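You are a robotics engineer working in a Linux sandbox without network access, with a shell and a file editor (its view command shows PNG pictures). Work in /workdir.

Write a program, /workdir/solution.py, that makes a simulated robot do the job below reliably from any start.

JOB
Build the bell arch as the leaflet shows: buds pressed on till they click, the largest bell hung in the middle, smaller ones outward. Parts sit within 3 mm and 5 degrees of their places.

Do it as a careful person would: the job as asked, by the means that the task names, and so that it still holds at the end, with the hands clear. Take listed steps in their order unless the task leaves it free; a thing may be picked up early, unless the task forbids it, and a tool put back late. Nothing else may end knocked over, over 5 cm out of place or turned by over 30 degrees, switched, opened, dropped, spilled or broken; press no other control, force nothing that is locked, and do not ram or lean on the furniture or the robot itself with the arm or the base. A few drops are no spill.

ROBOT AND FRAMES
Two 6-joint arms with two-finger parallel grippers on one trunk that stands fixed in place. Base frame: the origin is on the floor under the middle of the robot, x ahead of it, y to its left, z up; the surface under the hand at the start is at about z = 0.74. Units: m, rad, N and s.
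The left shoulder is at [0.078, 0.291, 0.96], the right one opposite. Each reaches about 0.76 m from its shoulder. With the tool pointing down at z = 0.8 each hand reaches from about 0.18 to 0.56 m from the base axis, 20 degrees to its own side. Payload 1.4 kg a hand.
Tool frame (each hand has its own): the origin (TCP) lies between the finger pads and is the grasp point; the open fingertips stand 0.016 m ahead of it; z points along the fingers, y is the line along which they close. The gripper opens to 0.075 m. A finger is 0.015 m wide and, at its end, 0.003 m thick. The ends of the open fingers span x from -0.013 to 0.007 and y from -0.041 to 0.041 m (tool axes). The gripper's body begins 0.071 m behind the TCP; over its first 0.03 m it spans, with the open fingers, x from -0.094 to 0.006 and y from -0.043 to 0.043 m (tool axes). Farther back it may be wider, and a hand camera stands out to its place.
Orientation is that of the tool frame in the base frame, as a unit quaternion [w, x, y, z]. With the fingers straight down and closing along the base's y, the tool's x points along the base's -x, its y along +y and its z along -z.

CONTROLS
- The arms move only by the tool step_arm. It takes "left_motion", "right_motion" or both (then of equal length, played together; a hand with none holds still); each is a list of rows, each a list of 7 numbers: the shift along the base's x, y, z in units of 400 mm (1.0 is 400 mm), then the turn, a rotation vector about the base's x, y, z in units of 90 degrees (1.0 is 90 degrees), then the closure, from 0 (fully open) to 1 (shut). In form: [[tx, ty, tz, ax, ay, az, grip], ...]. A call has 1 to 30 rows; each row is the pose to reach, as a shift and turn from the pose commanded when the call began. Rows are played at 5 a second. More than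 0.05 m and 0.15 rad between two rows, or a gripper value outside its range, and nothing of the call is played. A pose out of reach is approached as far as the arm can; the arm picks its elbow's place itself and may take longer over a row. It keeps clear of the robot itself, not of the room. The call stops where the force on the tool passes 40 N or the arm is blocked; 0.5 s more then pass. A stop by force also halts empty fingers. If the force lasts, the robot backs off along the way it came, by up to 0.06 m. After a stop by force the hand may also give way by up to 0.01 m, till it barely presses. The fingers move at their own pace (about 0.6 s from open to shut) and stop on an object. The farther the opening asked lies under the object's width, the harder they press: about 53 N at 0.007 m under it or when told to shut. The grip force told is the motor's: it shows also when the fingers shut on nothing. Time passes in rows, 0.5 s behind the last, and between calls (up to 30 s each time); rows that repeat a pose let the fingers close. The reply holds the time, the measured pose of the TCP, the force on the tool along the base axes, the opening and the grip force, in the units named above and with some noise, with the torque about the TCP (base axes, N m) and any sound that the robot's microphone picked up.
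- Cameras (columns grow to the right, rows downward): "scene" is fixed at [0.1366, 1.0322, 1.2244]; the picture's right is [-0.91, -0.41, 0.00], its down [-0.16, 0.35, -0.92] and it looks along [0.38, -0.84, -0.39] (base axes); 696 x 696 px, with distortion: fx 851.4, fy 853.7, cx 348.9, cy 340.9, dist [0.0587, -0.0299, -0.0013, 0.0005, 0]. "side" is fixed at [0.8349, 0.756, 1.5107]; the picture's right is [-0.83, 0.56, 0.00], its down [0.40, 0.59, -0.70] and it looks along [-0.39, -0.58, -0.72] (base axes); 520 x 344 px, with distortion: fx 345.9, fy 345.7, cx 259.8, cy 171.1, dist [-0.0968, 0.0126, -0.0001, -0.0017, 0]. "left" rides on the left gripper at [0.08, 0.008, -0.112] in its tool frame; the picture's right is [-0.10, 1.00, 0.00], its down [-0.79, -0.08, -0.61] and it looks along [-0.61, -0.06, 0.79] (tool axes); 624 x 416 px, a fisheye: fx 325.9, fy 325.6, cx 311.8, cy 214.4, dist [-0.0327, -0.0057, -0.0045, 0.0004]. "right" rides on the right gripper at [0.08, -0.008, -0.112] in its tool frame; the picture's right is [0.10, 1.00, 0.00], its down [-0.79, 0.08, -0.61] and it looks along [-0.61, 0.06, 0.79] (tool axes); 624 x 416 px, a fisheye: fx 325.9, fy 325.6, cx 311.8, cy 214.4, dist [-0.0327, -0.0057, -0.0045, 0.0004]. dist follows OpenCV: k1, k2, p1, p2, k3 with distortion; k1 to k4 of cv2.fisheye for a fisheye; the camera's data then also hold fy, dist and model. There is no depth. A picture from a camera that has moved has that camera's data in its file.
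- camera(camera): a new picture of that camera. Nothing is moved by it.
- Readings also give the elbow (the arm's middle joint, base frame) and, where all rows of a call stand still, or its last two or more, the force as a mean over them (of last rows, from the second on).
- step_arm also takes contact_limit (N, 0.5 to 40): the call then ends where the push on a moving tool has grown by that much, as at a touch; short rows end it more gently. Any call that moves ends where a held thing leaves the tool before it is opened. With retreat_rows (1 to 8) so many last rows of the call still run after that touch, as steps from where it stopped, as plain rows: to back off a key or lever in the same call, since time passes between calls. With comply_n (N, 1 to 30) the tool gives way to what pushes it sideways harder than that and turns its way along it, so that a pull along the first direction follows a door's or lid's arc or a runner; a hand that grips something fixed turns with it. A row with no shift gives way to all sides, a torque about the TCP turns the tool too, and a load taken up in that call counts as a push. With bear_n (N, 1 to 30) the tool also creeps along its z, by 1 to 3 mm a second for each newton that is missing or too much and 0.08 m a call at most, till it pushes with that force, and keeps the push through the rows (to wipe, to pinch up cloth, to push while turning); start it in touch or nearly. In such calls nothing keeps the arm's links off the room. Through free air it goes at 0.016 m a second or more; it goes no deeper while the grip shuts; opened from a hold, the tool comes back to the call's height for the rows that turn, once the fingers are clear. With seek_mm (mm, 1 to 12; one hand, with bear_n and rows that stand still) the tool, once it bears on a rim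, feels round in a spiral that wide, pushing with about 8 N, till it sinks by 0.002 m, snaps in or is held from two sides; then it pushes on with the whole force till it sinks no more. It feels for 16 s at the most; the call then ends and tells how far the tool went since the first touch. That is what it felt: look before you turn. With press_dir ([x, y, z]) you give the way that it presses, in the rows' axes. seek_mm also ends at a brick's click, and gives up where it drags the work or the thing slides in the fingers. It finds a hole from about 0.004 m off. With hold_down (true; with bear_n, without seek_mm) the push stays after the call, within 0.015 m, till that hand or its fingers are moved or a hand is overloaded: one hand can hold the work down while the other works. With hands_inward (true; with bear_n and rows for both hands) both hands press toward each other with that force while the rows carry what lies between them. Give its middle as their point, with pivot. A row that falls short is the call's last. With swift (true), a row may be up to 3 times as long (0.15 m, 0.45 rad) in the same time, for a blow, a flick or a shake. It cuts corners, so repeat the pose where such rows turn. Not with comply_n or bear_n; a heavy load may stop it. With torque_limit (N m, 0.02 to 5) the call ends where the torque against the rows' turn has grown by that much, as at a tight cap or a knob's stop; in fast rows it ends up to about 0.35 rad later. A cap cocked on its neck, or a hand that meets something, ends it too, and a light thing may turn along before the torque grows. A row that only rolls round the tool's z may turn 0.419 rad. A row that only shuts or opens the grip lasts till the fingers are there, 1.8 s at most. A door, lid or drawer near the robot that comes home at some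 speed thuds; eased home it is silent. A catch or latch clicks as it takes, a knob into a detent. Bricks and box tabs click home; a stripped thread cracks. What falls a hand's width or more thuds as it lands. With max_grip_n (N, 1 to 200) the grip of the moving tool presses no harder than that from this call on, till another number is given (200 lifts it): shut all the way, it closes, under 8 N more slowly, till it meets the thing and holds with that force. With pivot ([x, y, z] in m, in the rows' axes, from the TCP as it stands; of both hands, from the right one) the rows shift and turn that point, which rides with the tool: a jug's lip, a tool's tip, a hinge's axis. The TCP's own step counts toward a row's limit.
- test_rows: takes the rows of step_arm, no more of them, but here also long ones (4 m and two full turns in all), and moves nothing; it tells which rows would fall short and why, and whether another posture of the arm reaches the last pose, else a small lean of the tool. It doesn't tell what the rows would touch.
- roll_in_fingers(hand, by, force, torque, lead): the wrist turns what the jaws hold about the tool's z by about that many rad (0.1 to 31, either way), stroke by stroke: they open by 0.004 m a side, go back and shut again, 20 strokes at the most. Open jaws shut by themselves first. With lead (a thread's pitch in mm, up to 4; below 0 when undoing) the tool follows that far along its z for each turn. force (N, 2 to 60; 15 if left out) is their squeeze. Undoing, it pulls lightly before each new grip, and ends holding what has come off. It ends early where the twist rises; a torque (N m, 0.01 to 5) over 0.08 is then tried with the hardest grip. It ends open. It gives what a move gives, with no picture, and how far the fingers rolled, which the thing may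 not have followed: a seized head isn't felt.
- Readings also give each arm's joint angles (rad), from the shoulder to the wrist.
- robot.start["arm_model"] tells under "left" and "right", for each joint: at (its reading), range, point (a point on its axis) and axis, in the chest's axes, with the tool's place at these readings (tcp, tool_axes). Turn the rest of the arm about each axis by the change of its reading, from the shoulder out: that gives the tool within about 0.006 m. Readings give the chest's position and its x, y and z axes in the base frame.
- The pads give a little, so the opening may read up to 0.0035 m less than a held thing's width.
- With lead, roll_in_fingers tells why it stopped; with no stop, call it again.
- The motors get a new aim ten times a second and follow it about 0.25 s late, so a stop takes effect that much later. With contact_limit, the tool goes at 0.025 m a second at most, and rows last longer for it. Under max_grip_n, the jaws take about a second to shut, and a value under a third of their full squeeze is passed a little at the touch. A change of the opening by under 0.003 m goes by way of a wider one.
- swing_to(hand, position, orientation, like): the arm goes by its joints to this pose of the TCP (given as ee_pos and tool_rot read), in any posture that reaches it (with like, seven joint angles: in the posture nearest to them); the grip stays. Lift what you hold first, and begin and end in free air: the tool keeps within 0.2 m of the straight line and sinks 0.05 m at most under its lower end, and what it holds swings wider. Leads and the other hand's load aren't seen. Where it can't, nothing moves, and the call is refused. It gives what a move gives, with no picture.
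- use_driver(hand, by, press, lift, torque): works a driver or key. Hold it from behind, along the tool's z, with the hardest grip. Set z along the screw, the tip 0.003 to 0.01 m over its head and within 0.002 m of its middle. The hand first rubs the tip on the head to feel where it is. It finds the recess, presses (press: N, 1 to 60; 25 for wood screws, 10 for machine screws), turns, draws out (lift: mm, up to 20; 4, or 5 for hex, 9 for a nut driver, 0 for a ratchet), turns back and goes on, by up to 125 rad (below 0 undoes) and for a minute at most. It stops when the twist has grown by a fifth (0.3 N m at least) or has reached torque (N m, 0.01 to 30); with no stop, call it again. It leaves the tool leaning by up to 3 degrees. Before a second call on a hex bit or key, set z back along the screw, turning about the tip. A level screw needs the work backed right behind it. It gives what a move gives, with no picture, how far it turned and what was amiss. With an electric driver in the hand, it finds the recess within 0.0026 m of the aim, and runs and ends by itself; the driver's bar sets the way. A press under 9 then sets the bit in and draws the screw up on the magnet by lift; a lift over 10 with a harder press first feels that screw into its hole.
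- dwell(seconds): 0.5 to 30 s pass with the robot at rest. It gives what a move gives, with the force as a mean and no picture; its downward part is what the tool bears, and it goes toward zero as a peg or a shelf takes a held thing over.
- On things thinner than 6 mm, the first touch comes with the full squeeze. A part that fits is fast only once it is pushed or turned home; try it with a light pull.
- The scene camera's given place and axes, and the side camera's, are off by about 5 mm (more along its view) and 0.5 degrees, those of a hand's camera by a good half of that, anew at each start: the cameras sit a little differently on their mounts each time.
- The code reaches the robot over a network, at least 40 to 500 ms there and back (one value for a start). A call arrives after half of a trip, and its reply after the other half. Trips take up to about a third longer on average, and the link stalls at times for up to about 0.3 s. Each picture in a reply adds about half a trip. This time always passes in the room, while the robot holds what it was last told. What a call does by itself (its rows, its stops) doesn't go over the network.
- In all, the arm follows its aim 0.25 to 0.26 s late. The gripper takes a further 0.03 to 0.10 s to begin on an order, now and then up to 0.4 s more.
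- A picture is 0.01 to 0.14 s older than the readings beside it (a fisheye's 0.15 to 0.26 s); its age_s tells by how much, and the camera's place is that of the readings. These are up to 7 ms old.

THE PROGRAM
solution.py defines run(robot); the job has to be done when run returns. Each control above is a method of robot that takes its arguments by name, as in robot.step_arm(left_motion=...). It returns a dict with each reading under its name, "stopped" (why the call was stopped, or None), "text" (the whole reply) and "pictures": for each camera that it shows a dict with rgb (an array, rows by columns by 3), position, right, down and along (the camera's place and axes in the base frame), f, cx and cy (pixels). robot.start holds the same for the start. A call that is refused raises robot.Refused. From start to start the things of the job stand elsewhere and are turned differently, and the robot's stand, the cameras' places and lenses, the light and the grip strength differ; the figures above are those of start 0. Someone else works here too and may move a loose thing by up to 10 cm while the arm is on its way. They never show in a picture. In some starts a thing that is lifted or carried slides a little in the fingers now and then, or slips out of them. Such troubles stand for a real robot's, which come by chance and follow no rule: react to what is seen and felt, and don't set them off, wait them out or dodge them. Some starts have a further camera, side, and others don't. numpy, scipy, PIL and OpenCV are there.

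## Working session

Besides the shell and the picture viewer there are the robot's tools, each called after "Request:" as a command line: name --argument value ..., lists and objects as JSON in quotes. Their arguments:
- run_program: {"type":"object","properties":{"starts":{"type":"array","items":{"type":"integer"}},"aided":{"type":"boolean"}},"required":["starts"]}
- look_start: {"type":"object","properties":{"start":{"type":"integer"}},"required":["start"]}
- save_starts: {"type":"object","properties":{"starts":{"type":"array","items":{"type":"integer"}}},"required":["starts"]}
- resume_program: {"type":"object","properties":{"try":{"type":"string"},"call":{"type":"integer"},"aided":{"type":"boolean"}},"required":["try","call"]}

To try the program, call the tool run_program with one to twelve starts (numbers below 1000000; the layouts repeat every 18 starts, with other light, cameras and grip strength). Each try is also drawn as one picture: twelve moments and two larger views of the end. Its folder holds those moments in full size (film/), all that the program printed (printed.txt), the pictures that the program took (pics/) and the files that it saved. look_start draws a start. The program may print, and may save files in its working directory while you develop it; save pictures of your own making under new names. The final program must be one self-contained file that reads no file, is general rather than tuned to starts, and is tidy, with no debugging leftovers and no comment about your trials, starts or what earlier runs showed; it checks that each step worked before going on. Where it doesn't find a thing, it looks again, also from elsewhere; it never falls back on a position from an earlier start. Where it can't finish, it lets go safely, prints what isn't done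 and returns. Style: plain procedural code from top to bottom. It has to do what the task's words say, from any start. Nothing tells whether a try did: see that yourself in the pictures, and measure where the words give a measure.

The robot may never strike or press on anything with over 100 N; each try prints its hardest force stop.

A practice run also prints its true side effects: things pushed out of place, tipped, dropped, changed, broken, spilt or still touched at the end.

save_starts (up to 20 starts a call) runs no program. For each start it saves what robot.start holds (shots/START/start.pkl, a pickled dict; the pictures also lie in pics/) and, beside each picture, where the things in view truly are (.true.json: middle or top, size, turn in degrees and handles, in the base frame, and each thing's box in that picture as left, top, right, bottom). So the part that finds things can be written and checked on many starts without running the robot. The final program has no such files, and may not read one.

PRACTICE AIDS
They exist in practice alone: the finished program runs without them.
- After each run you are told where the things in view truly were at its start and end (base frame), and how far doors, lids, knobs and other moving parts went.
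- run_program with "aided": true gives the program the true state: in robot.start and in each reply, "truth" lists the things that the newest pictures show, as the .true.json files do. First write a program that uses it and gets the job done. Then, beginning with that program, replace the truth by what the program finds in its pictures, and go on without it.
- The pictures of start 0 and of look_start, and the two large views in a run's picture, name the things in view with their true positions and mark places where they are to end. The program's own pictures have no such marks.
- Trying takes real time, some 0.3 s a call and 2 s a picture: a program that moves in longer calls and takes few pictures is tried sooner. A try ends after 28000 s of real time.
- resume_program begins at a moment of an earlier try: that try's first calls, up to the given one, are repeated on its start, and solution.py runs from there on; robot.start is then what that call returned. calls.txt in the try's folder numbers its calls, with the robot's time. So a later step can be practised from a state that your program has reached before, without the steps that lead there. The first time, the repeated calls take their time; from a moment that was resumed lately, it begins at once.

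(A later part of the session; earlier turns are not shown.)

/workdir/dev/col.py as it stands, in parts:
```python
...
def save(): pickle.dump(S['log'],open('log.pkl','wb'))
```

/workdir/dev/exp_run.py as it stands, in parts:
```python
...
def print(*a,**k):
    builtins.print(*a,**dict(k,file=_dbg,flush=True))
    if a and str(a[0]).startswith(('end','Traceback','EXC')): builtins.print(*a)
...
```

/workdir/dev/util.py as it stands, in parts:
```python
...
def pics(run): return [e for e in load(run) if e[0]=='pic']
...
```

Request:
run_program --starts '[108,109,110,114,115,118,119,120,121,122,123,124]'

```text
start 108: the program ran to its end; ended at 1054 s after 546 calls; force stops 0; side effects: none; picture: runs/020_start108/film.png
truly, at the start (base frame, m): rosewood plinth middle [0.481, 0.198, 0.775], turned -90.0 degrees; turned post middle [0.561, 0.587, 0.847], turned -155.0 degrees; turned post middle [0.398, -0.205, 0.847], turned -97.0 degrees; lintel middle [0.326, 0.198, 0.799], turned -90.0 degrees; tiny brass bell middle [0.311, -0.052, 0.78], turned -90.0 degrees; small brass bell middle [0.632, 0.5, 0.748], turned -94.0 degrees; medium brass bell middle [0.627, -0.156, 0.75], turned 82.0 degrees; large brass bell middle [0.445, 0.565, 0.789], turned -78.0 degrees; medium brass bell middle [0.418, 0.445, 0.786], turned -21.0 degrees; small brass bell middle [0.363, -0.058, 0.783], turned 144.0 degrees; tiny brass bell middle [0.343, -0.231, 0.78], turned 163.0 degrees; brass bud middle [0.554, 0.436, 0.778], turned 67.0 degrees; brass bud middle [0.282, -0.159, 0.778], turned -107.0 degrees; blue felt board middle [0.411, 0.198, 0.755], turned -90.0 degrees
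truly, at the end (base frame, m): rosewood plinth middle [0.481, 0.198, 0.775], turned -90.0 degrees; turned post middle [0.499, 0.363, 0.862], turned 156.0 degrees; turned post middle [0.499, 0.033, 0.862], turned -92.0 degrees; lintel middle [0.48, 0.199, 0.95], turned -90.0 degrees; tiny brass bell middle [0.462, 0.07, 0.91], turned -89.0 degrees; small brass bell middle [0.463, 0.112, 0.907], turned -90.0 degrees; medium brass bell middle [0.463, 0.156, 0.905], turned 90.0 degrees; large brass bell middle [0.463, 0.199, 0.902], turned -90.0 degrees; medium brass bell middle [0.463, 0.242, 0.905], turned -90.0 degrees; small brass bell middle [0.462, 0.285, 0.907], turned 90.0 degrees; tiny brass bell middle [0.462, 0.328, 0.91], turned -90.0 degrees; brass bud middle [0.499, 0.363, 0.961], turned 158.0 degrees; brass bud middle [0.499, 0.033, 0.961], turned -105.0 degrees; blue felt board middle [0.411, 0.198, 0.755], turned -90.0 degrees

start 109: the program ran to its end; ended at 999 s after 544 calls; force stops 0; side effects: none; picture: runs/020_start109/film.png
truly, at the start (base frame, m): rosewood plinth middle [0.446, 0.08, 0.775], turned -87.0 degrees; turned post middle [0.429, 0.489, 0.847], turned -4.0 degrees; turned post middle [0.525, -0.202, 0.847], turned 152.0 degrees; lintel middle [0.292, 0.039, 0.79], turned 93.0 degrees; tiny brass bell middle [0.301, -0.189, 0.78], turned 151.0 degrees; small brass bell middle [0.346, 0.446, 0.783], turned -150.0 degrees; medium brass bell middle [0.417, -0.296, 0.786], turned 168.0 degrees; large brass bell middle [0.577, 0.35, 0.752], turned 75.0 degrees; medium brass bell middle [0.264, 0.414, 0.786], turned -102.0 degrees; small brass bell middle [0.592, -0.063, 0.748], turned -98.0 degrees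; tiny brass bell middle [0.362, -0.299, 0.78], turned 160.0 degrees; brass bud middle [0.234, 0.307, 0.778], turned 88.0 degrees; brass bud middle [0.282, -0.324, 0.778], turned 61.0 degrees; blue felt board middle [0.376, 0.076, 0.755], turned -87.0 degrees
truly, at the end (base frame, m): rosewood plinth middle [0.446, 0.08, 0.775], turned -87.0 degrees; turned post middle [0.455, 0.245, 0.862], turned -39.0 degrees; turned post middle [0.473, -0.084, 0.862], turned 168.0 degrees; lintel middle [0.445, 0.08, 0.95], turned -87.0 degrees; tiny brass bell middle [0.435, -0.05, 0.91], turned 93.0 degrees; small brass bell middle [0.423, 0.164, 0.907], turned -87.0 degrees; medium brass bell middle [0.43, 0.036, 0.905], turned 93.0 degrees; large brass bell middle [0.428, 0.078, 0.902], turned 93.0 degrees; medium brass bell middle [0.425, 0.121, 0.905], turned -87.0 degrees; small brass bell middle [0.432, -0.007, 0.907], turned -87.0 degrees; tiny brass bell middle [0.421, 0.207, 0.91], turned -87.0 degrees; brass bud middle [0.455, 0.245, 0.961], turned 103.0 degrees; brass bud middle [0.473, -0.084, 0.961], turned -136.0 degrees

start 110: the program ran to its end; ended at 625 s after 253 calls; force stops 0; side effects: none; picture: runs/020_start110/film.png
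truly, at the start (base frame, m): rosewood plinth middle [0.459, 0.2, 0.775], turned 101.0 degrees; turned post middle [0.526, 0.557, 0.847], turned 60.0 degrees; turned post middle [0.432, -0.178, 0.847], turned 116.0 degrees; lintel middle [0.29, 0.209, 0.799], turned -90.0 degrees; tiny brass bell middle [0.289, -0.066, 0.78], turned -146.0 degrees; small brass bell middle [0.286, 0.511, 0.783], turned 148.0 degrees; medium brass bell middle [0.492, -0.192, 0.786], turned 3.0 degrees; large brass bell middle [0.457, 0.701, 0.752], turned -4.0 degrees; medium brass bell middle [0.347, 0.562, 0.786], turned -80.0 degrees; small brass bell middle [0.274, -0.012, 0.783], turned 115.0 degrees; tiny brass bell middle [0.355, -0.21, 0.78], turned -50.0 degrees; brass bud middle [0.426, 0.548, 0.778], turned 46.0 degrees; brass bud middle [0.568, -0.093, 0.75], turned 76.0 degrees; blue felt board middle [0.374, 0.21, 0.755], turned -90.0 degrees
truly, at the end (base frame, m): rosewood plinth middle [0.449, 0.203, 0.775], turned 98.0 degrees; turned post middle [0.527, 0.389, 0.768], turned 46.0 degrees; turned post middle [0.361, -0.004, 0.788], turned 115.0 degrees; lintel middle [0.209, 0.108, 0.788], turned 114.0 degrees; tiny brass bell middle [0.289, -0.066, 0.78], turned -146.0 degrees; small brass bell middle [0.286, 0.511, 0.783], turned 148.0 degrees; medium brass bell middle [0.492, -0.192, 0.786], turned 3.0 degrees; large brass bell middle [0.457, 0.701, 0.752], turned -4.0 degrees; medium brass bell middle [0.347, 0.562, 0.786], turned -80.0 degrees; small brass bell middle [0.231, -0.087, 0.783], turned 108.0 degrees; tiny brass bell middle [0.355, -0.21, 0.78], turned -50.0 degrees; brass bud middle [0.426, 0.548, 0.778], turned 46.0 degrees; brass bud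 middle [0.568, -0.093, 0.75], turned 76.0 degrees; blue felt board middle [0.374, 0.21, 0.755], turned -90.0 degrees
Not done: 1 of 1 lintel
Not done: 2 of 2 bud
Not done: 1 of 1 large
Not done: 2 of 2 medium
Not done: 2 of 2 small
Not done: 2 of 2 tiny
Not done: the arch was not seen to stand upright

start 114: the program ran to its end; ended at 1216 s after 604 calls; force stops 0; side effects: none; picture: runs/020_start114/film.png
truly, at the start (base frame, m): rosewood plinth middle [0.479, 0.091, 0.775], turned -91.0 degrees; turned post middle [0.368, 0.451, 0.847], turned 4.0 degrees; turned post middle [0.605, -0.265, 0.83], turned 6.0 degrees; lintel middle [0.324, 0.093, 0.799], turned -91.0 degrees; tiny brass bell middle [0.279, -0.181, 0.78], turned -167.0 degrees; small brass bell middle [0.267, 0.418, 0.783], turned 11.0 degrees; medium brass bell middle [0.399, -0.162, 0.786], turned 55.0 degrees; large brass bell middle [0.494, 0.583, 0.752], turned 175.0 degrees; medium brass bell middle [0.384, 0.38, 0.786], turned 99.0 degrees; small brass bell middle [0.392, 0.026, 0.783], turned -30.0 degrees; tiny brass bell middle [0.438, -0.25, 0.78], turned -122.0 degrees; brass bud middle [0.383, 0.557, 0.75], turned -5.0 degrees; brass bud middle [0.408, -0.33, 0.778], turned -107.0 degrees
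truly, at the end (base frame, m): rosewood plinth middle [0.479, 0.091, 0.775], turned -91.0 degrees; turned post middle [0.499, 0.256, 0.862], turned -27.0 degrees; turned post middle [0.496, -0.074, 0.862], turned 36.0 degrees; lintel middle [0.478, 0.091, 0.95], turned -91.0 degrees; tiny brass bell middle [0.462, 0.22, 0.91], turned -90.0 degrees; small brass bell middle [0.46, 0.005, 0.907], turned -90.0 degrees; medium brass bell middle [0.46, 0.048, 0.905], turned 90.0 degrees; large brass bell middle [0.461, 0.091, 0.902], turned 89.0 degrees; medium brass bell middle [0.461, 0.133, 0.905], turned 90.0 degrees; small brass bell middle [0.461, 0.177, 0.907], turned 89.0 degrees; tiny brass bell middle [0.459, -0.038, 0.91], turned -90.0 degrees; brass bud middle [0.499, 0.256, 0.961], turned 154.0 degrees; brass bud middle [0.496, -0.074, 0.961], turned -37.0 degrees

start 115: the program ran to its end; ended at 1361 s after 713 calls; force stops 0; side effects: none; picture: runs/020_start115/film.png
truly, at the start (base frame, m): rosewood plinth middle [0.614, 0.083, 0.772], turned 8.0 degrees; turned post middle [0.474, 0.512, 0.847], turned 15.0 degrees; turned post middle [0.587, -0.062, 0.83], turned -52.0 degrees; lintel middle [0.327, 0.206, 0.799], turned -90.0 degrees; tiny brass bell middle [0.314, -0.044, 0.78], turned -90.0 degrees; small brass bell middle [0.529, 0.547, 0.783], turned -1.0 degrees; medium brass bell middle [0.512, -0.276, 0.75], turned 176.0 degrees; large brass bell middle [0.479, 0.383, 0.789], turned 30.0 degrees; medium brass bell middle [0.392, 0.475, 0.786], turned 38.0 degrees; small brass bell middle [0.367, -0.074, 0.783], turned -4.0 degrees; tiny brass bell middle [0.406, -0.153, 0.78], turned -134.0 degrees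; brass bud middle [0.49, 0.296, 0.778], turned 128.0 degrees; brass bud middle [0.445, -0.069, 0.778], turned 55.0 degrees; blue felt board middle [0.412, 0.207, 0.755], turned -90.0 degrees
truly, at the end (base frame, m): rosewood plinth middle [0.464, 0.208, 0.775], turned -75.0 degrees; turned post middle [0.439, 0.372, 0.862], turned -11.0 degrees; turned post middle [0.524, 0.054, 0.862], turned -43.0 degrees; lintel middle [0.463, 0.208, 0.95], turned -75.0 degrees; tiny brass bell middle [0.48, 0.078, 0.91], turned -75.0 degrees; small brass bell middle [0.424, 0.286, 0.907], turned -75.0 degrees; medium brass bell middle [0.457, 0.162, 0.905], turned 105.0 degrees; large brass bell middle [0.446, 0.203, 0.902], turned 105.0 degrees; medium brass bell middle [0.435, 0.244, 0.905], turned 106.0 degrees; small brass bell middle [0.468, 0.12, 0.907], turned 105.0 degrees; tiny brass bell middle [0.413, 0.328, 0.91], turned -75.0 degrees; brass bud middle [0.524, 0.054, 0.961], turned 88.0 degrees; brass bud middle [0.439, 0.372, 0.961], turned 42.0 degrees; blue felt board middle [0.412, 0.207, 0.755], turned -90.0 degrees

start 118: the program ran to its end; ended at 774 s after 452 calls; force stops 0; side effects: none; picture: runs/020_start118/film.png
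truly, at the start (base frame, m): rosewood plinth middle [0.378, 0.038, 0.775], turned -89.0 degrees; turned post middle [0.226, 0.425, 0.847], turned 18.0 degrees; turned post middle [0.517, -0.324, 0.83], turned -156.0 degrees; lintel middle [0.224, 0.036, 0.799], turned -89.0 degrees; tiny brass bell middle [0.206, -0.235, 0.78], turned -11.0 degrees; small brass bell middle [0.462, 0.228, 0.783], turned 38.0 degrees; medium brass bell middle [0.359, -0.265, 0.786], turned -98.0 degrees; large brass bell middle [0.423, 0.463, 0.789], turned 174.0 degrees; medium brass bell middle [0.273, 0.293, 0.786], turned -41.0 degrees; small brass bell middle [0.288, -0.202, 0.783], turned -99.0 degrees; tiny brass bell middle [0.304, -0.332, 0.78], turned -144.0 degrees; brass bud middle [0.462, 0.15, 0.778], turned -32.0 degrees; brass bud middle [0.514, -0.249, 0.76], turned 131.0 degrees; blue felt board middle [0.308, 0.037, 0.755], turned -89.0 degrees; bell arch leaflet middle [0.634, 0.26, 0.873], turned -81.0 degrees
truly, at the end (base frame, m): rosewood plinth middle [0.379, 0.038, 0.775], turned -89.0 degrees; turned post middle [0.394, 0.204, 0.862], turned -37.0 degrees; turned post middle [0.4, -0.126, 0.862], turned -123.0 degrees; lintel middle [0.378, 0.038, 0.95], turned -89.0 degrees; tiny brass bell middle [0.358, 0.167, 0.91], turned 90.0 degrees; small brass bell middle [0.359, 0.124, 0.907], turned 92.0 degrees; medium brass bell middle [0.361, -0.005, 0.905], turned -89.0 degrees; large brass bell middle [0.36, 0.038, 0.902], turned 91.0 degrees; medium brass bell middle [0.36, 0.081, 0.905], turned 91.0 degrees; small brass bell middle [0.362, -0.048, 0.907], turned -89.0 degrees; tiny brass bell middle [0.363, -0.091, 0.91], turned -89.0 degrees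; brass bud middle [0.394, 0.204, 0.961], turned -12.0 degrees; brass bud middle [0.4, -0.126, 0.961], turned -110.0 degrees

start 119: the program ran to its end; ended at 1007 s after 592 calls; force stops 1, the hardest at 40 N; side effects: none; picture: runs/020_start119/film.png
truly, at the start (base frame, m): rosewood plinth middle [0.441, 0.044, 0.775], turned -87.0 degrees; turned post middle [0.531, 0.204, 0.83], turned 172.0 degrees; turned post middle [0.648, -0.187, 0.755], turned 92.0 degrees; lintel middle [0.278, 0.012, 0.792], turned 105.0 degrees; tiny brass bell middle [0.283, -0.214, 0.78], turned -87.0 degrees; small brass bell middle [0.354, 0.381, 0.783], turned -75.0 degrees; medium brass bell middle [0.521, -0.297, 0.786], turned 66.0 degrees; large brass bell middle [0.298, 0.361, 0.789], turned -93.0 degrees; medium brass bell middle [0.394, 0.273, 0.786], turned -108.0 degrees; small brass bell middle [0.238, -0.217, 0.783], turned 86.0 degrees; tiny brass bell middle [0.327, -0.384, 0.78], turned 17.0 degrees; brass bud middle [0.257, 0.418, 0.778], turned -139.0 degrees; brass bud middle [0.341, -0.336, 0.778], turned 3.0 degrees; blue felt board middle [0.371, 0.041, 0.755], turned -87.0 degrees
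truly, at the end (base frame, m): rosewood plinth middle [0.441, 0.044, 0.775], turned -87.0 degrees; turned post middle [0.451, 0.209, 0.862], turned 168.0 degrees; turned post middle [0.467, -0.12, 0.862], turned 170.0 degrees; lintel middle [0.44, 0.043, 0.95], turned -87.0 degrees; tiny brass bell middle [0.417, 0.171, 0.91], turned 93.0 degrees; small brass bell middle [0.419, 0.128, 0.907], turned -87.0 degrees; medium brass bell middle [0.425, 0.0, 0.905], turned 93.0 degrees; large brass bell middle [0.423, 0.043, 0.902], turned -87.0 degrees; medium brass bell middle [0.421, 0.086, 0.905], turned -87.0 degrees; small brass bell middle [0.427, -0.044, 0.907], turned 93.0 degrees; tiny brass bell middle [0.429, -0.087, 0.91], turned -87.0 degrees; brass bud middle [0.451, 0.209, 0.961], turned 43.0 degrees; brass bud middle [0.467, -0.12, 0.961], turned 88.0 degrees

start 120: the program ran to its end; ended at 795 s after 476 calls; force stops 0; side effects: none; picture: runs/020_start120/film.png
truly, at the start (base frame, m): rosewood plinth middle [0.533, 0.195, 0.775], turned -89.0 degrees; turned post middle [0.452, 0.169, 0.847], turned 98.0 degrees; turned post middle [0.66, -0.124, 0.83], turned -17.0 degrees; lintel middle [0.379, 0.193, 0.799], turned -89.0 degrees; tiny brass bell middle [0.321, 0.036, 0.78], turned -55.0 degrees; small brass bell middle [0.61, 0.439, 0.783], turned 106.0 degrees; medium brass bell middle [0.692, -0.018, 0.75], turned -84.0 degrees; large brass bell middle [0.422, 0.45, 0.789], turned -1.0 degrees; medium brass bell middle [0.373, 0.602, 0.786], turned 132.0 degrees; small brass bell middle [0.361, -0.066, 0.783], turned 16.0 degrees; tiny brass bell middle [0.489, -0.224, 0.78], turned 174.0 degrees; brass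 bud middle [0.471, 0.51, 0.778], turned 129.0 degrees; brass bud middle [0.527, -0.165, 0.778], turned -56.0 degrees; blue felt board middle [0.463, 0.194, 0.755], turned -89.0 degrees
truly, at the end (base frame, m): rosewood plinth middle [0.533, 0.195, 0.775], turned -89.0 degrees; turned post middle [0.549, 0.361, 0.862], turned 128.0 degrees; turned post middle [0.555, 0.031, 0.862], turned -47.0 degrees; lintel middle [0.532, 0.196, 0.95], turned -89.0 degrees; tiny brass bell middle [0.513, 0.325, 0.91], turned -89.0 degrees; small brass bell middle [0.517, 0.11, 0.907], turned 91.0 degrees; medium brass bell middle [0.516, 0.153, 0.905], turned -89.0 degrees; large brass bell middle [0.515, 0.196, 0.902], turned -89.0 degrees; medium brass bell middle [0.514, 0.239, 0.905], turned 91.0 degrees; small brass bell middle [0.514, 0.281, 0.907], turned 91.0 degrees; tiny brass bell middle [0.517, 0.067, 0.91], turned 89.0 degrees; brass bud middle [0.549, 0.361, 0.961], turned 159.0 degrees; brass bud middle [0.555, 0.031, 0.961], turned -86.0 degrees

start 121: the program ran to its end; ended at 1105 s after 579 calls; force stops 0; side effects: none; picture: runs/020_start121/film.png
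truly, at the start (base frame, m): rosewood plinth middle [0.494, 0.048, 0.775], turned -90.0 degrees; turned post middle [0.662, 0.219, 0.807], turned -54.0 degrees; turned post middle [0.619, -0.054, 0.83], turned -23.0 degrees; lintel middle [0.34, 0.048, 0.799], turned -90.0 degrees; tiny brass bell middle [0.34, -0.283, 0.78], turned 165.0 degrees; small brass bell middle [0.574, 0.463, 0.783], turned 51.0 degrees; medium brass bell middle [0.474, -0.322, 0.786], turned 178.0 degrees; large brass bell middle [0.636, 0.315, 0.759], turned 78.0 degrees; medium brass bell middle [0.327, 0.428, 0.786], turned -128.0 degrees; small brass bell middle [0.293, -0.344, 0.783], turned 2.0 degrees; tiny brass bell middle [0.4, -0.326, 0.78], turned 64.0 degrees; brass bud middle [0.438, 0.268, 0.778], turned -98.0 degrees; brass bud middle [0.57, -0.372, 0.778], turned 2.0 degrees; blue felt board middle [0.424, 0.048, 0.755], turned -90.0 degrees
truly, at the end (base frame, m): rosewood plinth middle [0.494, 0.048, 0.775], turned -90.0 degrees; turned post middle [0.513, 0.214, 0.862], turned -23.0 degrees; turned post middle [0.513, -0.117, 0.862], turned -26.0 degrees; lintel middle [0.493, 0.048, 0.95], turned -90.0 degrees; tiny brass bell middle [0.476, 0.177, 0.91], turned -90.0 degrees; small brass bell middle [0.476, 0.134, 0.907], turned 90.0 degrees; medium brass bell middle [0.476, 0.005, 0.905], turned -90.0 degrees; large brass bell middle [0.476, 0.048, 0.902], turned 90.0 degrees; medium brass bell middle [0.476, 0.091, 0.905], turned -90.0 degrees; small brass bell middle [0.476, -0.038, 0.907], turned 90.0 degrees; tiny brass bell middle [0.476, -0.081, 0.91], turned 90.0 degrees; brass bud middle [0.513, 0.214, 0.961], turned -131.0 degrees; brass bud middle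 [0.513, -0.117, 0.961], turned 97.0 degrees

start 122: the program ran to its end; ended at 1160 s after 642 calls; force stops 0; side effects: none; picture: runs/020_start122/film.png
truly, at the start (base frame, m): rosewood plinth middle [0.589, 0.158, 0.775], turned 88.0 degrees; turned post middle [0.443, 0.311, 0.847], turned 93.0 degrees; turned post middle [0.472, -0.059, 0.847], turned 109.0 degrees; lintel middle [0.344, 0.145, 0.79], turned 91.0 degrees; tiny brass bell middle [0.366, -0.075, 0.78], turned -91.0 degrees; small brass bell middle [0.387, 0.511, 0.783], turned 26.0 degrees; medium brass bell middle [0.619, -0.232, 0.786], turned -42.0 degrees; large brass bell middle [0.461, 0.587, 0.789], turned -38.0 degrees; medium brass bell middle [0.384, 0.39, 0.786], turned -91.0 degrees; small brass bell middle [0.481, 0.046, 0.783], turned -94.0 degrees; tiny brass bell middle [0.522, -0.21, 0.78], turned -179.0 degrees; brass bud middle [0.607, 0.501, 0.778], turned -46.0 degrees; brass bud middle [0.466, -0.25, 0.778], turned 83.0 degrees; blue felt board middle [0.468, 0.174, 0.755], turned -91.0 degrees
truly, at the end (base frame, m): rosewood plinth middle [0.487, 0.219, 0.775], turned 93.0 degrees; turned post middle [0.476, 0.054, 0.862], turned 66.0 degrees; turned post middle [0.46, 0.384, 0.862], turned 163.0 degrees; lintel middle [0.488, 0.22, 0.95], turned 93.0 degrees; tiny brass bell middle [0.499, 0.35, 0.91], turned -87.0 degrees; small brass bell middle [0.501, 0.307, 0.907], turned -87.0 degrees; medium brass bell middle [0.507, 0.178, 0.905], turned -87.0 degrees; large brass bell middle [0.505, 0.221, 0.902], turned -87.0 degrees; medium brass bell middle [0.503, 0.264, 0.905], turned -87.0 degrees; small brass bell middle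 [0.51, 0.135, 0.907], turned -87.0 degrees; tiny brass bell middle [0.512, 0.092, 0.91], turned 93.0 degrees; brass bud middle [0.476, 0.054, 0.961], turned -145.0 degrees; brass bud middle [0.46, 0.384, 0.961], turned -122.0 degrees

start 123: the program ran to its end; ended at 798 s after 451 calls; force stops 0; side effects: none; picture: runs/020_start123/film.png
truly, at the start (base frame, m): rosewood plinth middle [0.483, 0.047, 0.775], turned -92.0 degrees; turned post middle [0.514, 0.452, 0.847], turned -35.0 degrees; turned post middle [0.415, -0.351, 0.847], turned 117.0 degrees; lintel middle [0.329, 0.051, 0.799], turned -92.0 degrees; tiny brass bell middle [0.306, -0.198, 0.78], turned -92.0 degrees; small brass bell middle [0.452, 0.442, 0.783], turned -167.0 degrees; medium brass bell middle [0.561, -0.232, 0.786], turned 115.0 degrees; large brass bell middle [0.367, 0.435, 0.789], turned 51.0 degrees; medium brass bell middle [0.399, 0.125, 0.786], turned -105.0 degrees; small brass bell middle [0.284, -0.262, 0.783], turned -158.0 degrees; tiny brass bell middle [0.35, -0.326, 0.78], turned -80.0 degrees; brass bud middle [0.476, 0.345, 0.778], turned -128.0 degrees; brass bud middle [0.547, -0.305, 0.778], turned 36.0 degrees; blue felt board middle [0.413, 0.049, 0.755], turned -92.0 degrees
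truly, at the end (base frame, m): rosewood plinth middle [0.483, 0.047, 0.775], turned -92.0 degrees; turned post middle [0.507, 0.212, 0.862], turned -66.0 degrees; turned post middle [0.497, -0.118, 0.862], turned 145.0 degrees; lintel middle [0.483, 0.047, 0.95], turned -92.0 degrees; tiny brass bell middle [0.469, 0.177, 0.91], turned 88.0 degrees; small brass bell middle [0.463, -0.038, 0.907], turned 88.0 degrees; medium brass bell middle [0.464, 0.005, 0.905], turned 88.0 degrees; large brass bell middle [0.465, 0.047, 0.902], turned 88.0 degrees; medium brass bell middle [0.467, 0.091, 0.905], turned -92.0 degrees; small brass bell middle [0.468, 0.133, 0.907], turned -92.0 degrees; tiny brass bell middle [0.462, -0.081, 0.91], turned -92.0 degrees; brass bud middle [0.507, 0.212, 0.961], turned 160.0 degrees; brass bud middle [0.497, -0.118, 0.961], turned 114.0 degrees

start 124: the program ran to its end; ended at 892 s after 531 calls; force stops 0; side effects: none; picture: runs/020_start124/film.png
truly, at the start (base frame, m): rosewood plinth middle [0.394, 0.248, 0.775], turned -90.0 degrees; turned post middle [0.377, 0.781, 0.754], turned -7.0 degrees; turned post middle [0.302, 0.144, 0.847], turned -78.0 degrees; lintel middle [0.24, 0.248, 0.799], turned -90.0 degrees; tiny brass bell middle [0.227, 0.022, 0.78], turned 91.0 degrees; small brass bell middle [0.242, 0.622, 0.783], turned 30.0 degrees; medium brass bell middle [0.269, -0.133, 0.786], turned 33.0 degrees; large brass bell middle [0.36, 0.568, 0.789], turned 145.0 degrees; medium brass bell middle [0.194, 0.559, 0.786], turned -82.0 degrees; small brass bell middle [0.323, 0.014, 0.783], turned -178.0 degrees; tiny brass bell middle [0.373, -0.11, 0.78], turned 84.0 degrees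; brass bud middle [0.508, 0.432, 0.751], turned -89.0 degrees; brass bud middle [0.36, -0.035, 0.778], turned -101.0 degrees; blue felt board middle [0.324, 0.248, 0.755], turned -90.0 degrees
truly, at the end (base frame, m): rosewood plinth middle [0.394, 0.248, 0.775], turned -90.0 degrees; turned post middle [0.412, 0.083, 0.862], turned -65.0 degrees; turned post middle [0.413, 0.413, 0.862], turned -30.0 degrees; lintel middle [0.393, 0.248, 0.95], turned -90.0 degrees; tiny brass bell middle [0.376, 0.377, 0.91], turned 90.0 degrees; small brass bell middle [0.376, 0.162, 0.907], turned -90.0 degrees; medium brass bell middle [0.375, 0.205, 0.905], turned 91.0 degrees; large brass bell middle [0.376, 0.248, 0.902], turned 90.0 degrees; medium brass bell middle [0.376, 0.291, 0.905], turned -90.0 degrees; small brass bell middle [0.376, 0.334, 0.907], turned -90.0 degrees; tiny brass bell middle [0.376, 0.118, 0.91], turned 90.0 degrees; brass bud middle [0.412, 0.413, 0.961], turned 96.0 degrees; brass bud middle [0.412, 0.083, 0.961], turned -142.0 degrees; blue felt board middle [0.324, 0.248, 0.755], turned -90.0 degrees; bell arch leaflet middle [0.633, 0.447, 0.873], turned -89.0 degrees
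```

```bash
cd /workdir; ls runs/020_start110 runs/020_start110/film; ls runs/020_start110/pics | tr '\n' ' '; cut -c1-200 runs/020_start110/calls.txt | sed -n '28,260p' | awk '{printf "%s | ", $0} END {print ""}' | cut -c1-9000
```

```text
runs/020_start110:
calls.txt
film
film.png
pics
printed.txt
solution.py

runs/020_start110/film:
00_0s.png
01_28s.png
02_71s.png
03_94s.png
04_118s.png
05_151s.png
06_196s.png
07_245s.png
08_303s.png
09_386s.png
10_500s.png
11_625s.png
000_left.json 000_left.png 000_right.json 000_right.png 000_scene.json 000_scene.png 000_side.json 000_side.png 002_left.json 002_left.png 005_left.json 005_left.png 007_left.json 007_left.png 010_left.json 010_left.png 012_left.json 012_left.png 015_left.json 015_left.png 017_left.json 017_left.png 020_right.json 020_right.png 022_right.json 022_right.png 025_right.json 025_right.png 027_right.json 027_right.png 030_right.json 030_right.png 032_right.json 032_right.png 035_right.json 035_right.png 039_left.json 039_left.png 042_left.json 042_left.png 052_left.json 052_left.png 056_left.json 056_left.png 062_left.json 062_left.png 077_left.json 077_left.png 080_left.json 080_left.png 084_right.json 084_right.png 087_right.json 087_right.png 094_right.json 094_right.png 096_right.json 096_right.png 100_right.json 100_right.png 109_right.json 109_right.png 112_right.json 112_right.png 116_left.json 116_left.png 118_left.json 118_left.png 125_left.json 125_left.png 129_left.json 129_left.png 135_left.json 135_left.png 137_left.json 137_left.png 139_left.json 139_left.png 146_left.json 146_left.png 150_left.json 150_left.png 152_left.json 152_left.png 172_left.json 172_left.png 178_left.json 178_left.png 190_left.json 190_left.png 193_left.json 193_left.png 206_left.json 206_left.png 210_left.json 210_left.png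 212_left.json 212_left.png 214_left.json 214_left.png 218_right.json 218_right.png 221_left.json 221_left.png 223_left.json 223_left.png 226_left.json 226_left.png 229_left.json 229_left.png 231_left.json 231_left.png 235_right.json 235_right.png 238_left.json 238_left.png 241_left.json 241_left.png 243_left.json 243_left.png 245_left.json 245_left.png 248_left.json 248_left.png 251_right.json 251_right.png 253_right.json 253_right.png 257_left.json 257_left.png 259_left.json 259_left.png 261_left.json 261_left.png 264_left.json 264_left.png 266_left.json 266_left.png 269_right.json 269_right.png 273_left.json 273_left.png 275_left.json 275_left.png 277_left.json 277_left.png 280_left.json 280_left.png 282_left.json 282_left.png 285_right.json 285_right.png 289_left.json 289_left.png 291_left.json 291_left.png 293_left.json 293_left.png 295_left.json 295_left.png 28 51.4 s camera | 29 71.0 s step_arm | 30 73.8 s step_arm | 31 74.1 s camera | 32 76.4 s step_arm | 33 76.8 s camera | 34 78.4 s step_arm | 35 80.5 s step_arm | 36 81.8 s step_arm | 37 83.8 s step_arm | 38 85.2 s step_arm | 39 86.5 s step_arm | 40 88.4 s step_arm | 41 88.7 s camera | 42 92.5 s step_arm | 43 94.0 s step_arm | 44 94.3 s camera | 45 96.3 s step_arm | 46 97.8 s step_arm | 47 99.2 s step_arm | 48 100.7 s step_arm | 49 101.0 s camera | 50 103.0 s step_arm | 51 104.4 s step_arm | 52 105.8 s step_arm | 53 107.2 s step_arm | 54 108.6 s step_arm | 55 110.0 s step_arm | 56 111.5 s step_arm | 57 112.8 s step_arm | 58 114.9 s step_arm | 59 116.9 s step_arm | 60 118.3 s step_arm | 61 118.7 s camera | 62 120.3 s step_arm | 63 122.2 s step_arm | 64 122.5 s camera | 65 127.1 s step_arm | 66 131.7 s step_arm | 67 132.0 s camera | 68 134.4 s step_arm | 69 134.7 s camera | 70 136.4 s step_arm | 71 137.8 s step_arm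 | 72 139.5 s step_arm | 73 140.8 s step_arm | 74 142.8 s step_arm | 75 143.1 s camera | 76 147.6 s step_arm | 77 147.9 s camera | 78 149.9 s step_arm | 79 151.3 s step_arm | 80 151.6 s camera | 81 153.4 s step_arm | 82 154.8 s step_arm | 83 156.2 s step_arm | 84 158.1 s step_arm | 85 159.9 s step_arm | 86 161.7 s step_arm | 87 163.1 s step_arm | 88 163.4 s camera | 89 165.1 s step_arm | 90 167.0 s step_arm | 91 167.2 s camera | 92 173.4 s step_arm | 93 177.3 s step_arm | 94 177.6 s camera | 95 179.9 s step_arm | 96 180.2 s camera | 97 181.9 s step_arm | 98 183.3 s step_arm | 99 184.5 s step_arm | 100 185.7 s step_arm | 101 187.7 s step_arm | 102 188.0 s camera | 103 195.8 s step_arm | 104 201.4 s step_arm | 105 201.7 s camera | 106 203.4 s step_arm | 107 205.0 s step_arm | 108 206.2 s step_arm | 109 208.1 s step_arm | 110 208.4 s camera | 111 213.9 s step_arm | 112 214.2 s camera | 113 216.4 s step_arm | 114 216.8 s camera | 115 218.5 s step_arm | 116 219.9 s step_arm | 117 221.7 s step_arm | 118 222.8 s step_arm | 119 225.0 s step_arm | 120 225.3 s camera | 121 232.1 s step_arm | 122 234.1 s step_arm | 123 234.4 s camera | 124 237.1 s step_arm | 125 237.4 s camera | 126 239.6 s step_arm | 127 240.9 s step_arm | 128 242.4 s step_arm | 129 243.8 s step_arm | 130 245.3 s step_arm | 131 246.7 s step_arm | 132 248.1 s step_arm | 133 249.5 s step_arm | 134 250.9 s step_arm | 135 252.7 s step_arm | 136 254.6 s step_arm | 137 256.4 s step_arm | 138 258.2 s step_arm | 139 260.1 s step_arm | 140 262.3 s step_arm | 141 263.7 s step_arm | 142 265.1 s step_arm | 143 265.4 s camera | 144 267.9 s step_arm | 145 269.3 s step_arm | 146 270.7 s step_arm | 147 272.1 s step_arm | 148 272.4 s camera | 149 274.7 s step_arm | 150 276.2 s step_arm | 151 277.6 s step_arm | 152 279.0 s step_arm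 | 153 280.4 s step_arm | 154 282.3 s step_arm | 155 284.1 s step_arm | 156 287.7 s step_arm | 157 289.3 s step_arm | 158 290.8 s step_arm | 159 291.1 s camera | 160 294.7 s step_arm | 161 296.4 s step_arm | 162 296.6 s camera | 163 298.8 s step_arm | 164 300.2 s step_arm | 165 301.7 s step_arm | 166 303.1 s step_arm | 167 304.4 s step_arm | 168 306.3 s step_arm | 169 308.1 s step_arm | 170 309.9 s step_arm | 171 311.7 s step_arm | 172 313.6 s step_arm | 173 315.0 s step_arm | 174 315.3 s camera | 175 317.3 s step_arm | 176 319.2 s step_arm | 177 319.5 s camera | 178 323.4 s step_arm | 179 323.8 s camera | 180 328.6 s step_arm | 181 328.9 s camera | 182 335.0 s step_arm | 183 341.6 s step_arm | 184 341.9 s camera | 185 349.1 s step_arm | 186 353.2 s step_arm | 187 353.5 s camera | 188 358.4 s step_arm | 189 358.7 s camera | 190 363.1 s step_arm | 191 363.4 s camera | 192 373.9 s step_arm | 193 375.5 s step_arm | 194 375.8 s camera | 195 380.6 s step_arm | 196 380.9 s camera | 197 386.0 s step_arm | 198 390.8 s step_arm | 199 391.1 s camera | 200 396.1 s step_arm | 201 400.8 s step_arm | 202 401.1 s camera | 203 411.3 s step_arm | 204 411.5 s camera | 205 415.5 s step_arm | 206 415.8 s camera | 207 432.1 s step_arm | 208 432.4 s camera | 209 437.6 s step_arm | 210 437.9 s camera | 211 452.3 s step_arm | 212 456.5 s step_arm | 213 456.9 s camera | 214 460.0 s step_arm | 215 460.3 s camera | 216 474.8 s step_arm | 217 479.0 s step_arm | 218 479.3 s camera | 219 483.4 s step_arm | 220 483.7 s camera | 221 495.1 s step_arm | 222 495.4 s camera | 223 500.1 s step_arm | 224 500.4 s camera | 225 506.1 s step_arm | 226 506.5 s camera | 227 510.5 s step_arm | 228 515.0 s step_arm | 229 515.3 s camera | 230 529.5 s step_arm | 231 533.8 s step_arm | 232 534.1 s camera | 233 540.1 s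 step_arm | 234 540.4 s camera | 235 555.1 s step_arm | 236 555.5 s camera | 237 560.8 s step_arm | 238 561.1 s camera | 239 574.4 s step_arm | 240 574.7 s camera | 241 579.2 s step_arm | 242 584.1 s step_arm | 243 584.4 s camera | 244 595.2 s step_arm | 245 601.2 s step_arm | 246 601.4 s camera | 247 605.1 s step_arm | 248 605.4 s camera | 249 608.4 s step_arm | 250 608.7 s camera | 251 611.7 s step_arm | 252 612.0 s camera | 253 624.4 s step_arm | 
```

View /workdir/runs/020_start110/film.png

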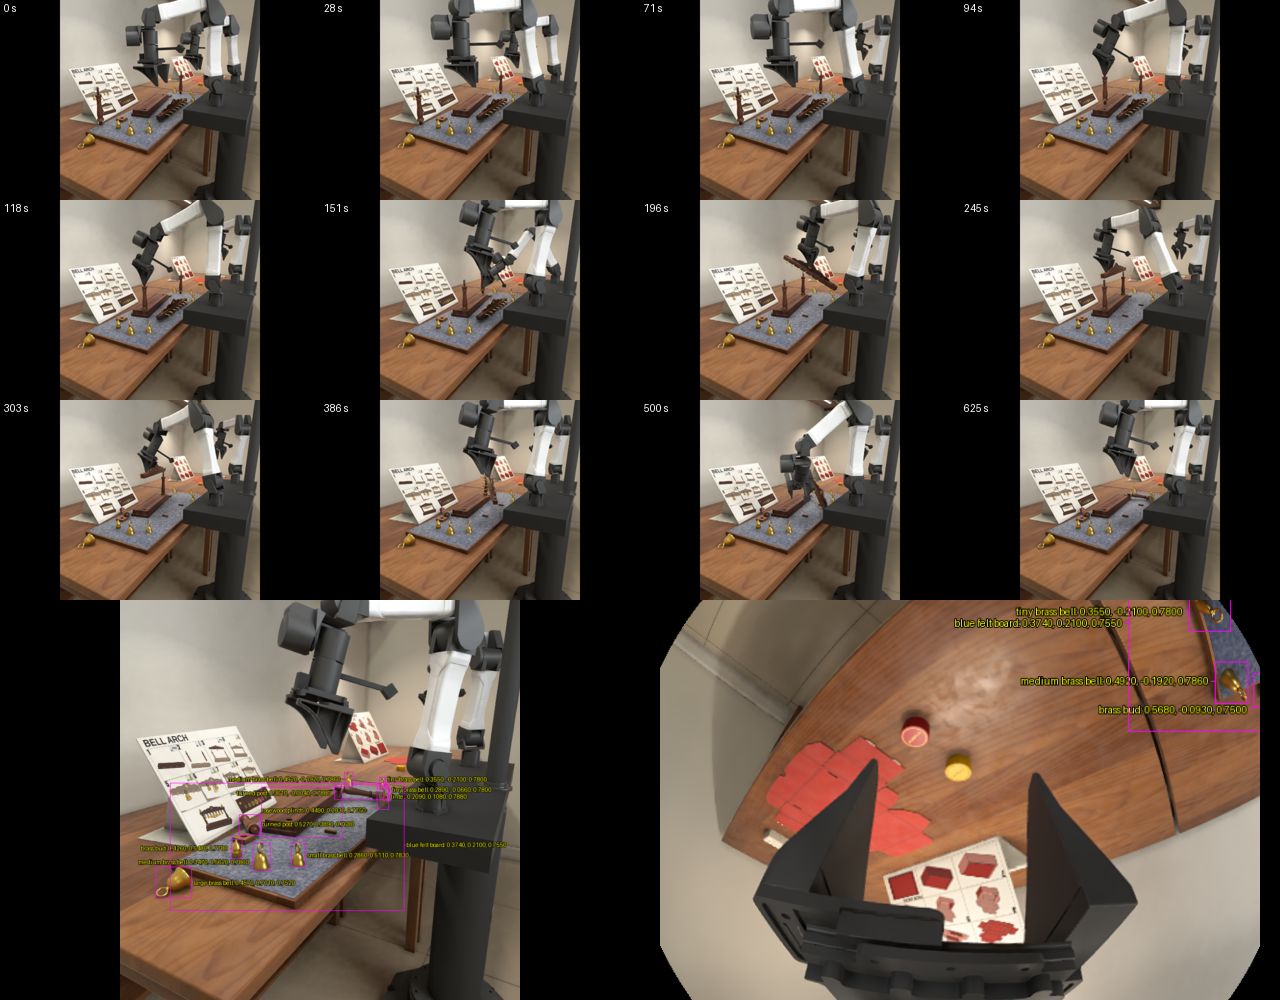

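```bash
cd /workdir/dev && cat > pics.py <<'E'
# pics.py RUN a b [cols] : sheet of the program's pictures with numbers a..b
import sys,glob,os,cv2,numpy as np
from PIL import Image
run,a,b=sys.argv[1],int(sys.argv[2]),int(sys.argv[3]); cols=int(sys.argv[4]) if len(sys.argv)>4 else 3
fs=[f for f in sorted(glob.glob(f'../runs/{run}/pics/*.png')) if a<=int(os.path.basename(f).split('_')[0])<=b]
ims=[]
for f in fs:
    im=np.array(Image.open(f).convert('RGB'))[::-1,::-1].copy(); im=(255*(im/255.)**0.8).astype(np.uint8)
    cv2.putText(im,os.path.basename(f)[:-4],(5,20),0,0.7,(255,255,0),2); ims.append(im)
ims+=[np.zeros_like(ims[0])]*(-len(ims)%cols)
Image.fromarray(np.vstack([np.hstack(ims[i:i+cols]) for i in range(0,len(ims),cols)])).save('../tmp/a.png'); print(len(fs))
E
python pics.py 020_start110 139 212; sed -n 1,3p ../runs/020_start110/calls.txt; cat ../runs/020_start110/pics/150_left.json
```

```text
11
1 4.0 s step_arm
2 4.3 s camera
3 7.5 s step_arm
{"position": [0.3629, 0.2128, 1.0737], "right": [-0.1115, 0.9938, 0.0044], "down": [0.5756, 0.061, 0.8155], "along": [0.8101, 0.0934, -0.5788], "f": 325.9, "cx": 311.8, "cy": 214.4, "fy": 325.6, "dist": [-0.0327, -0.0057, -0.0045, 0.0004], "model": "fisheye", "age_s": 0.23}
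```

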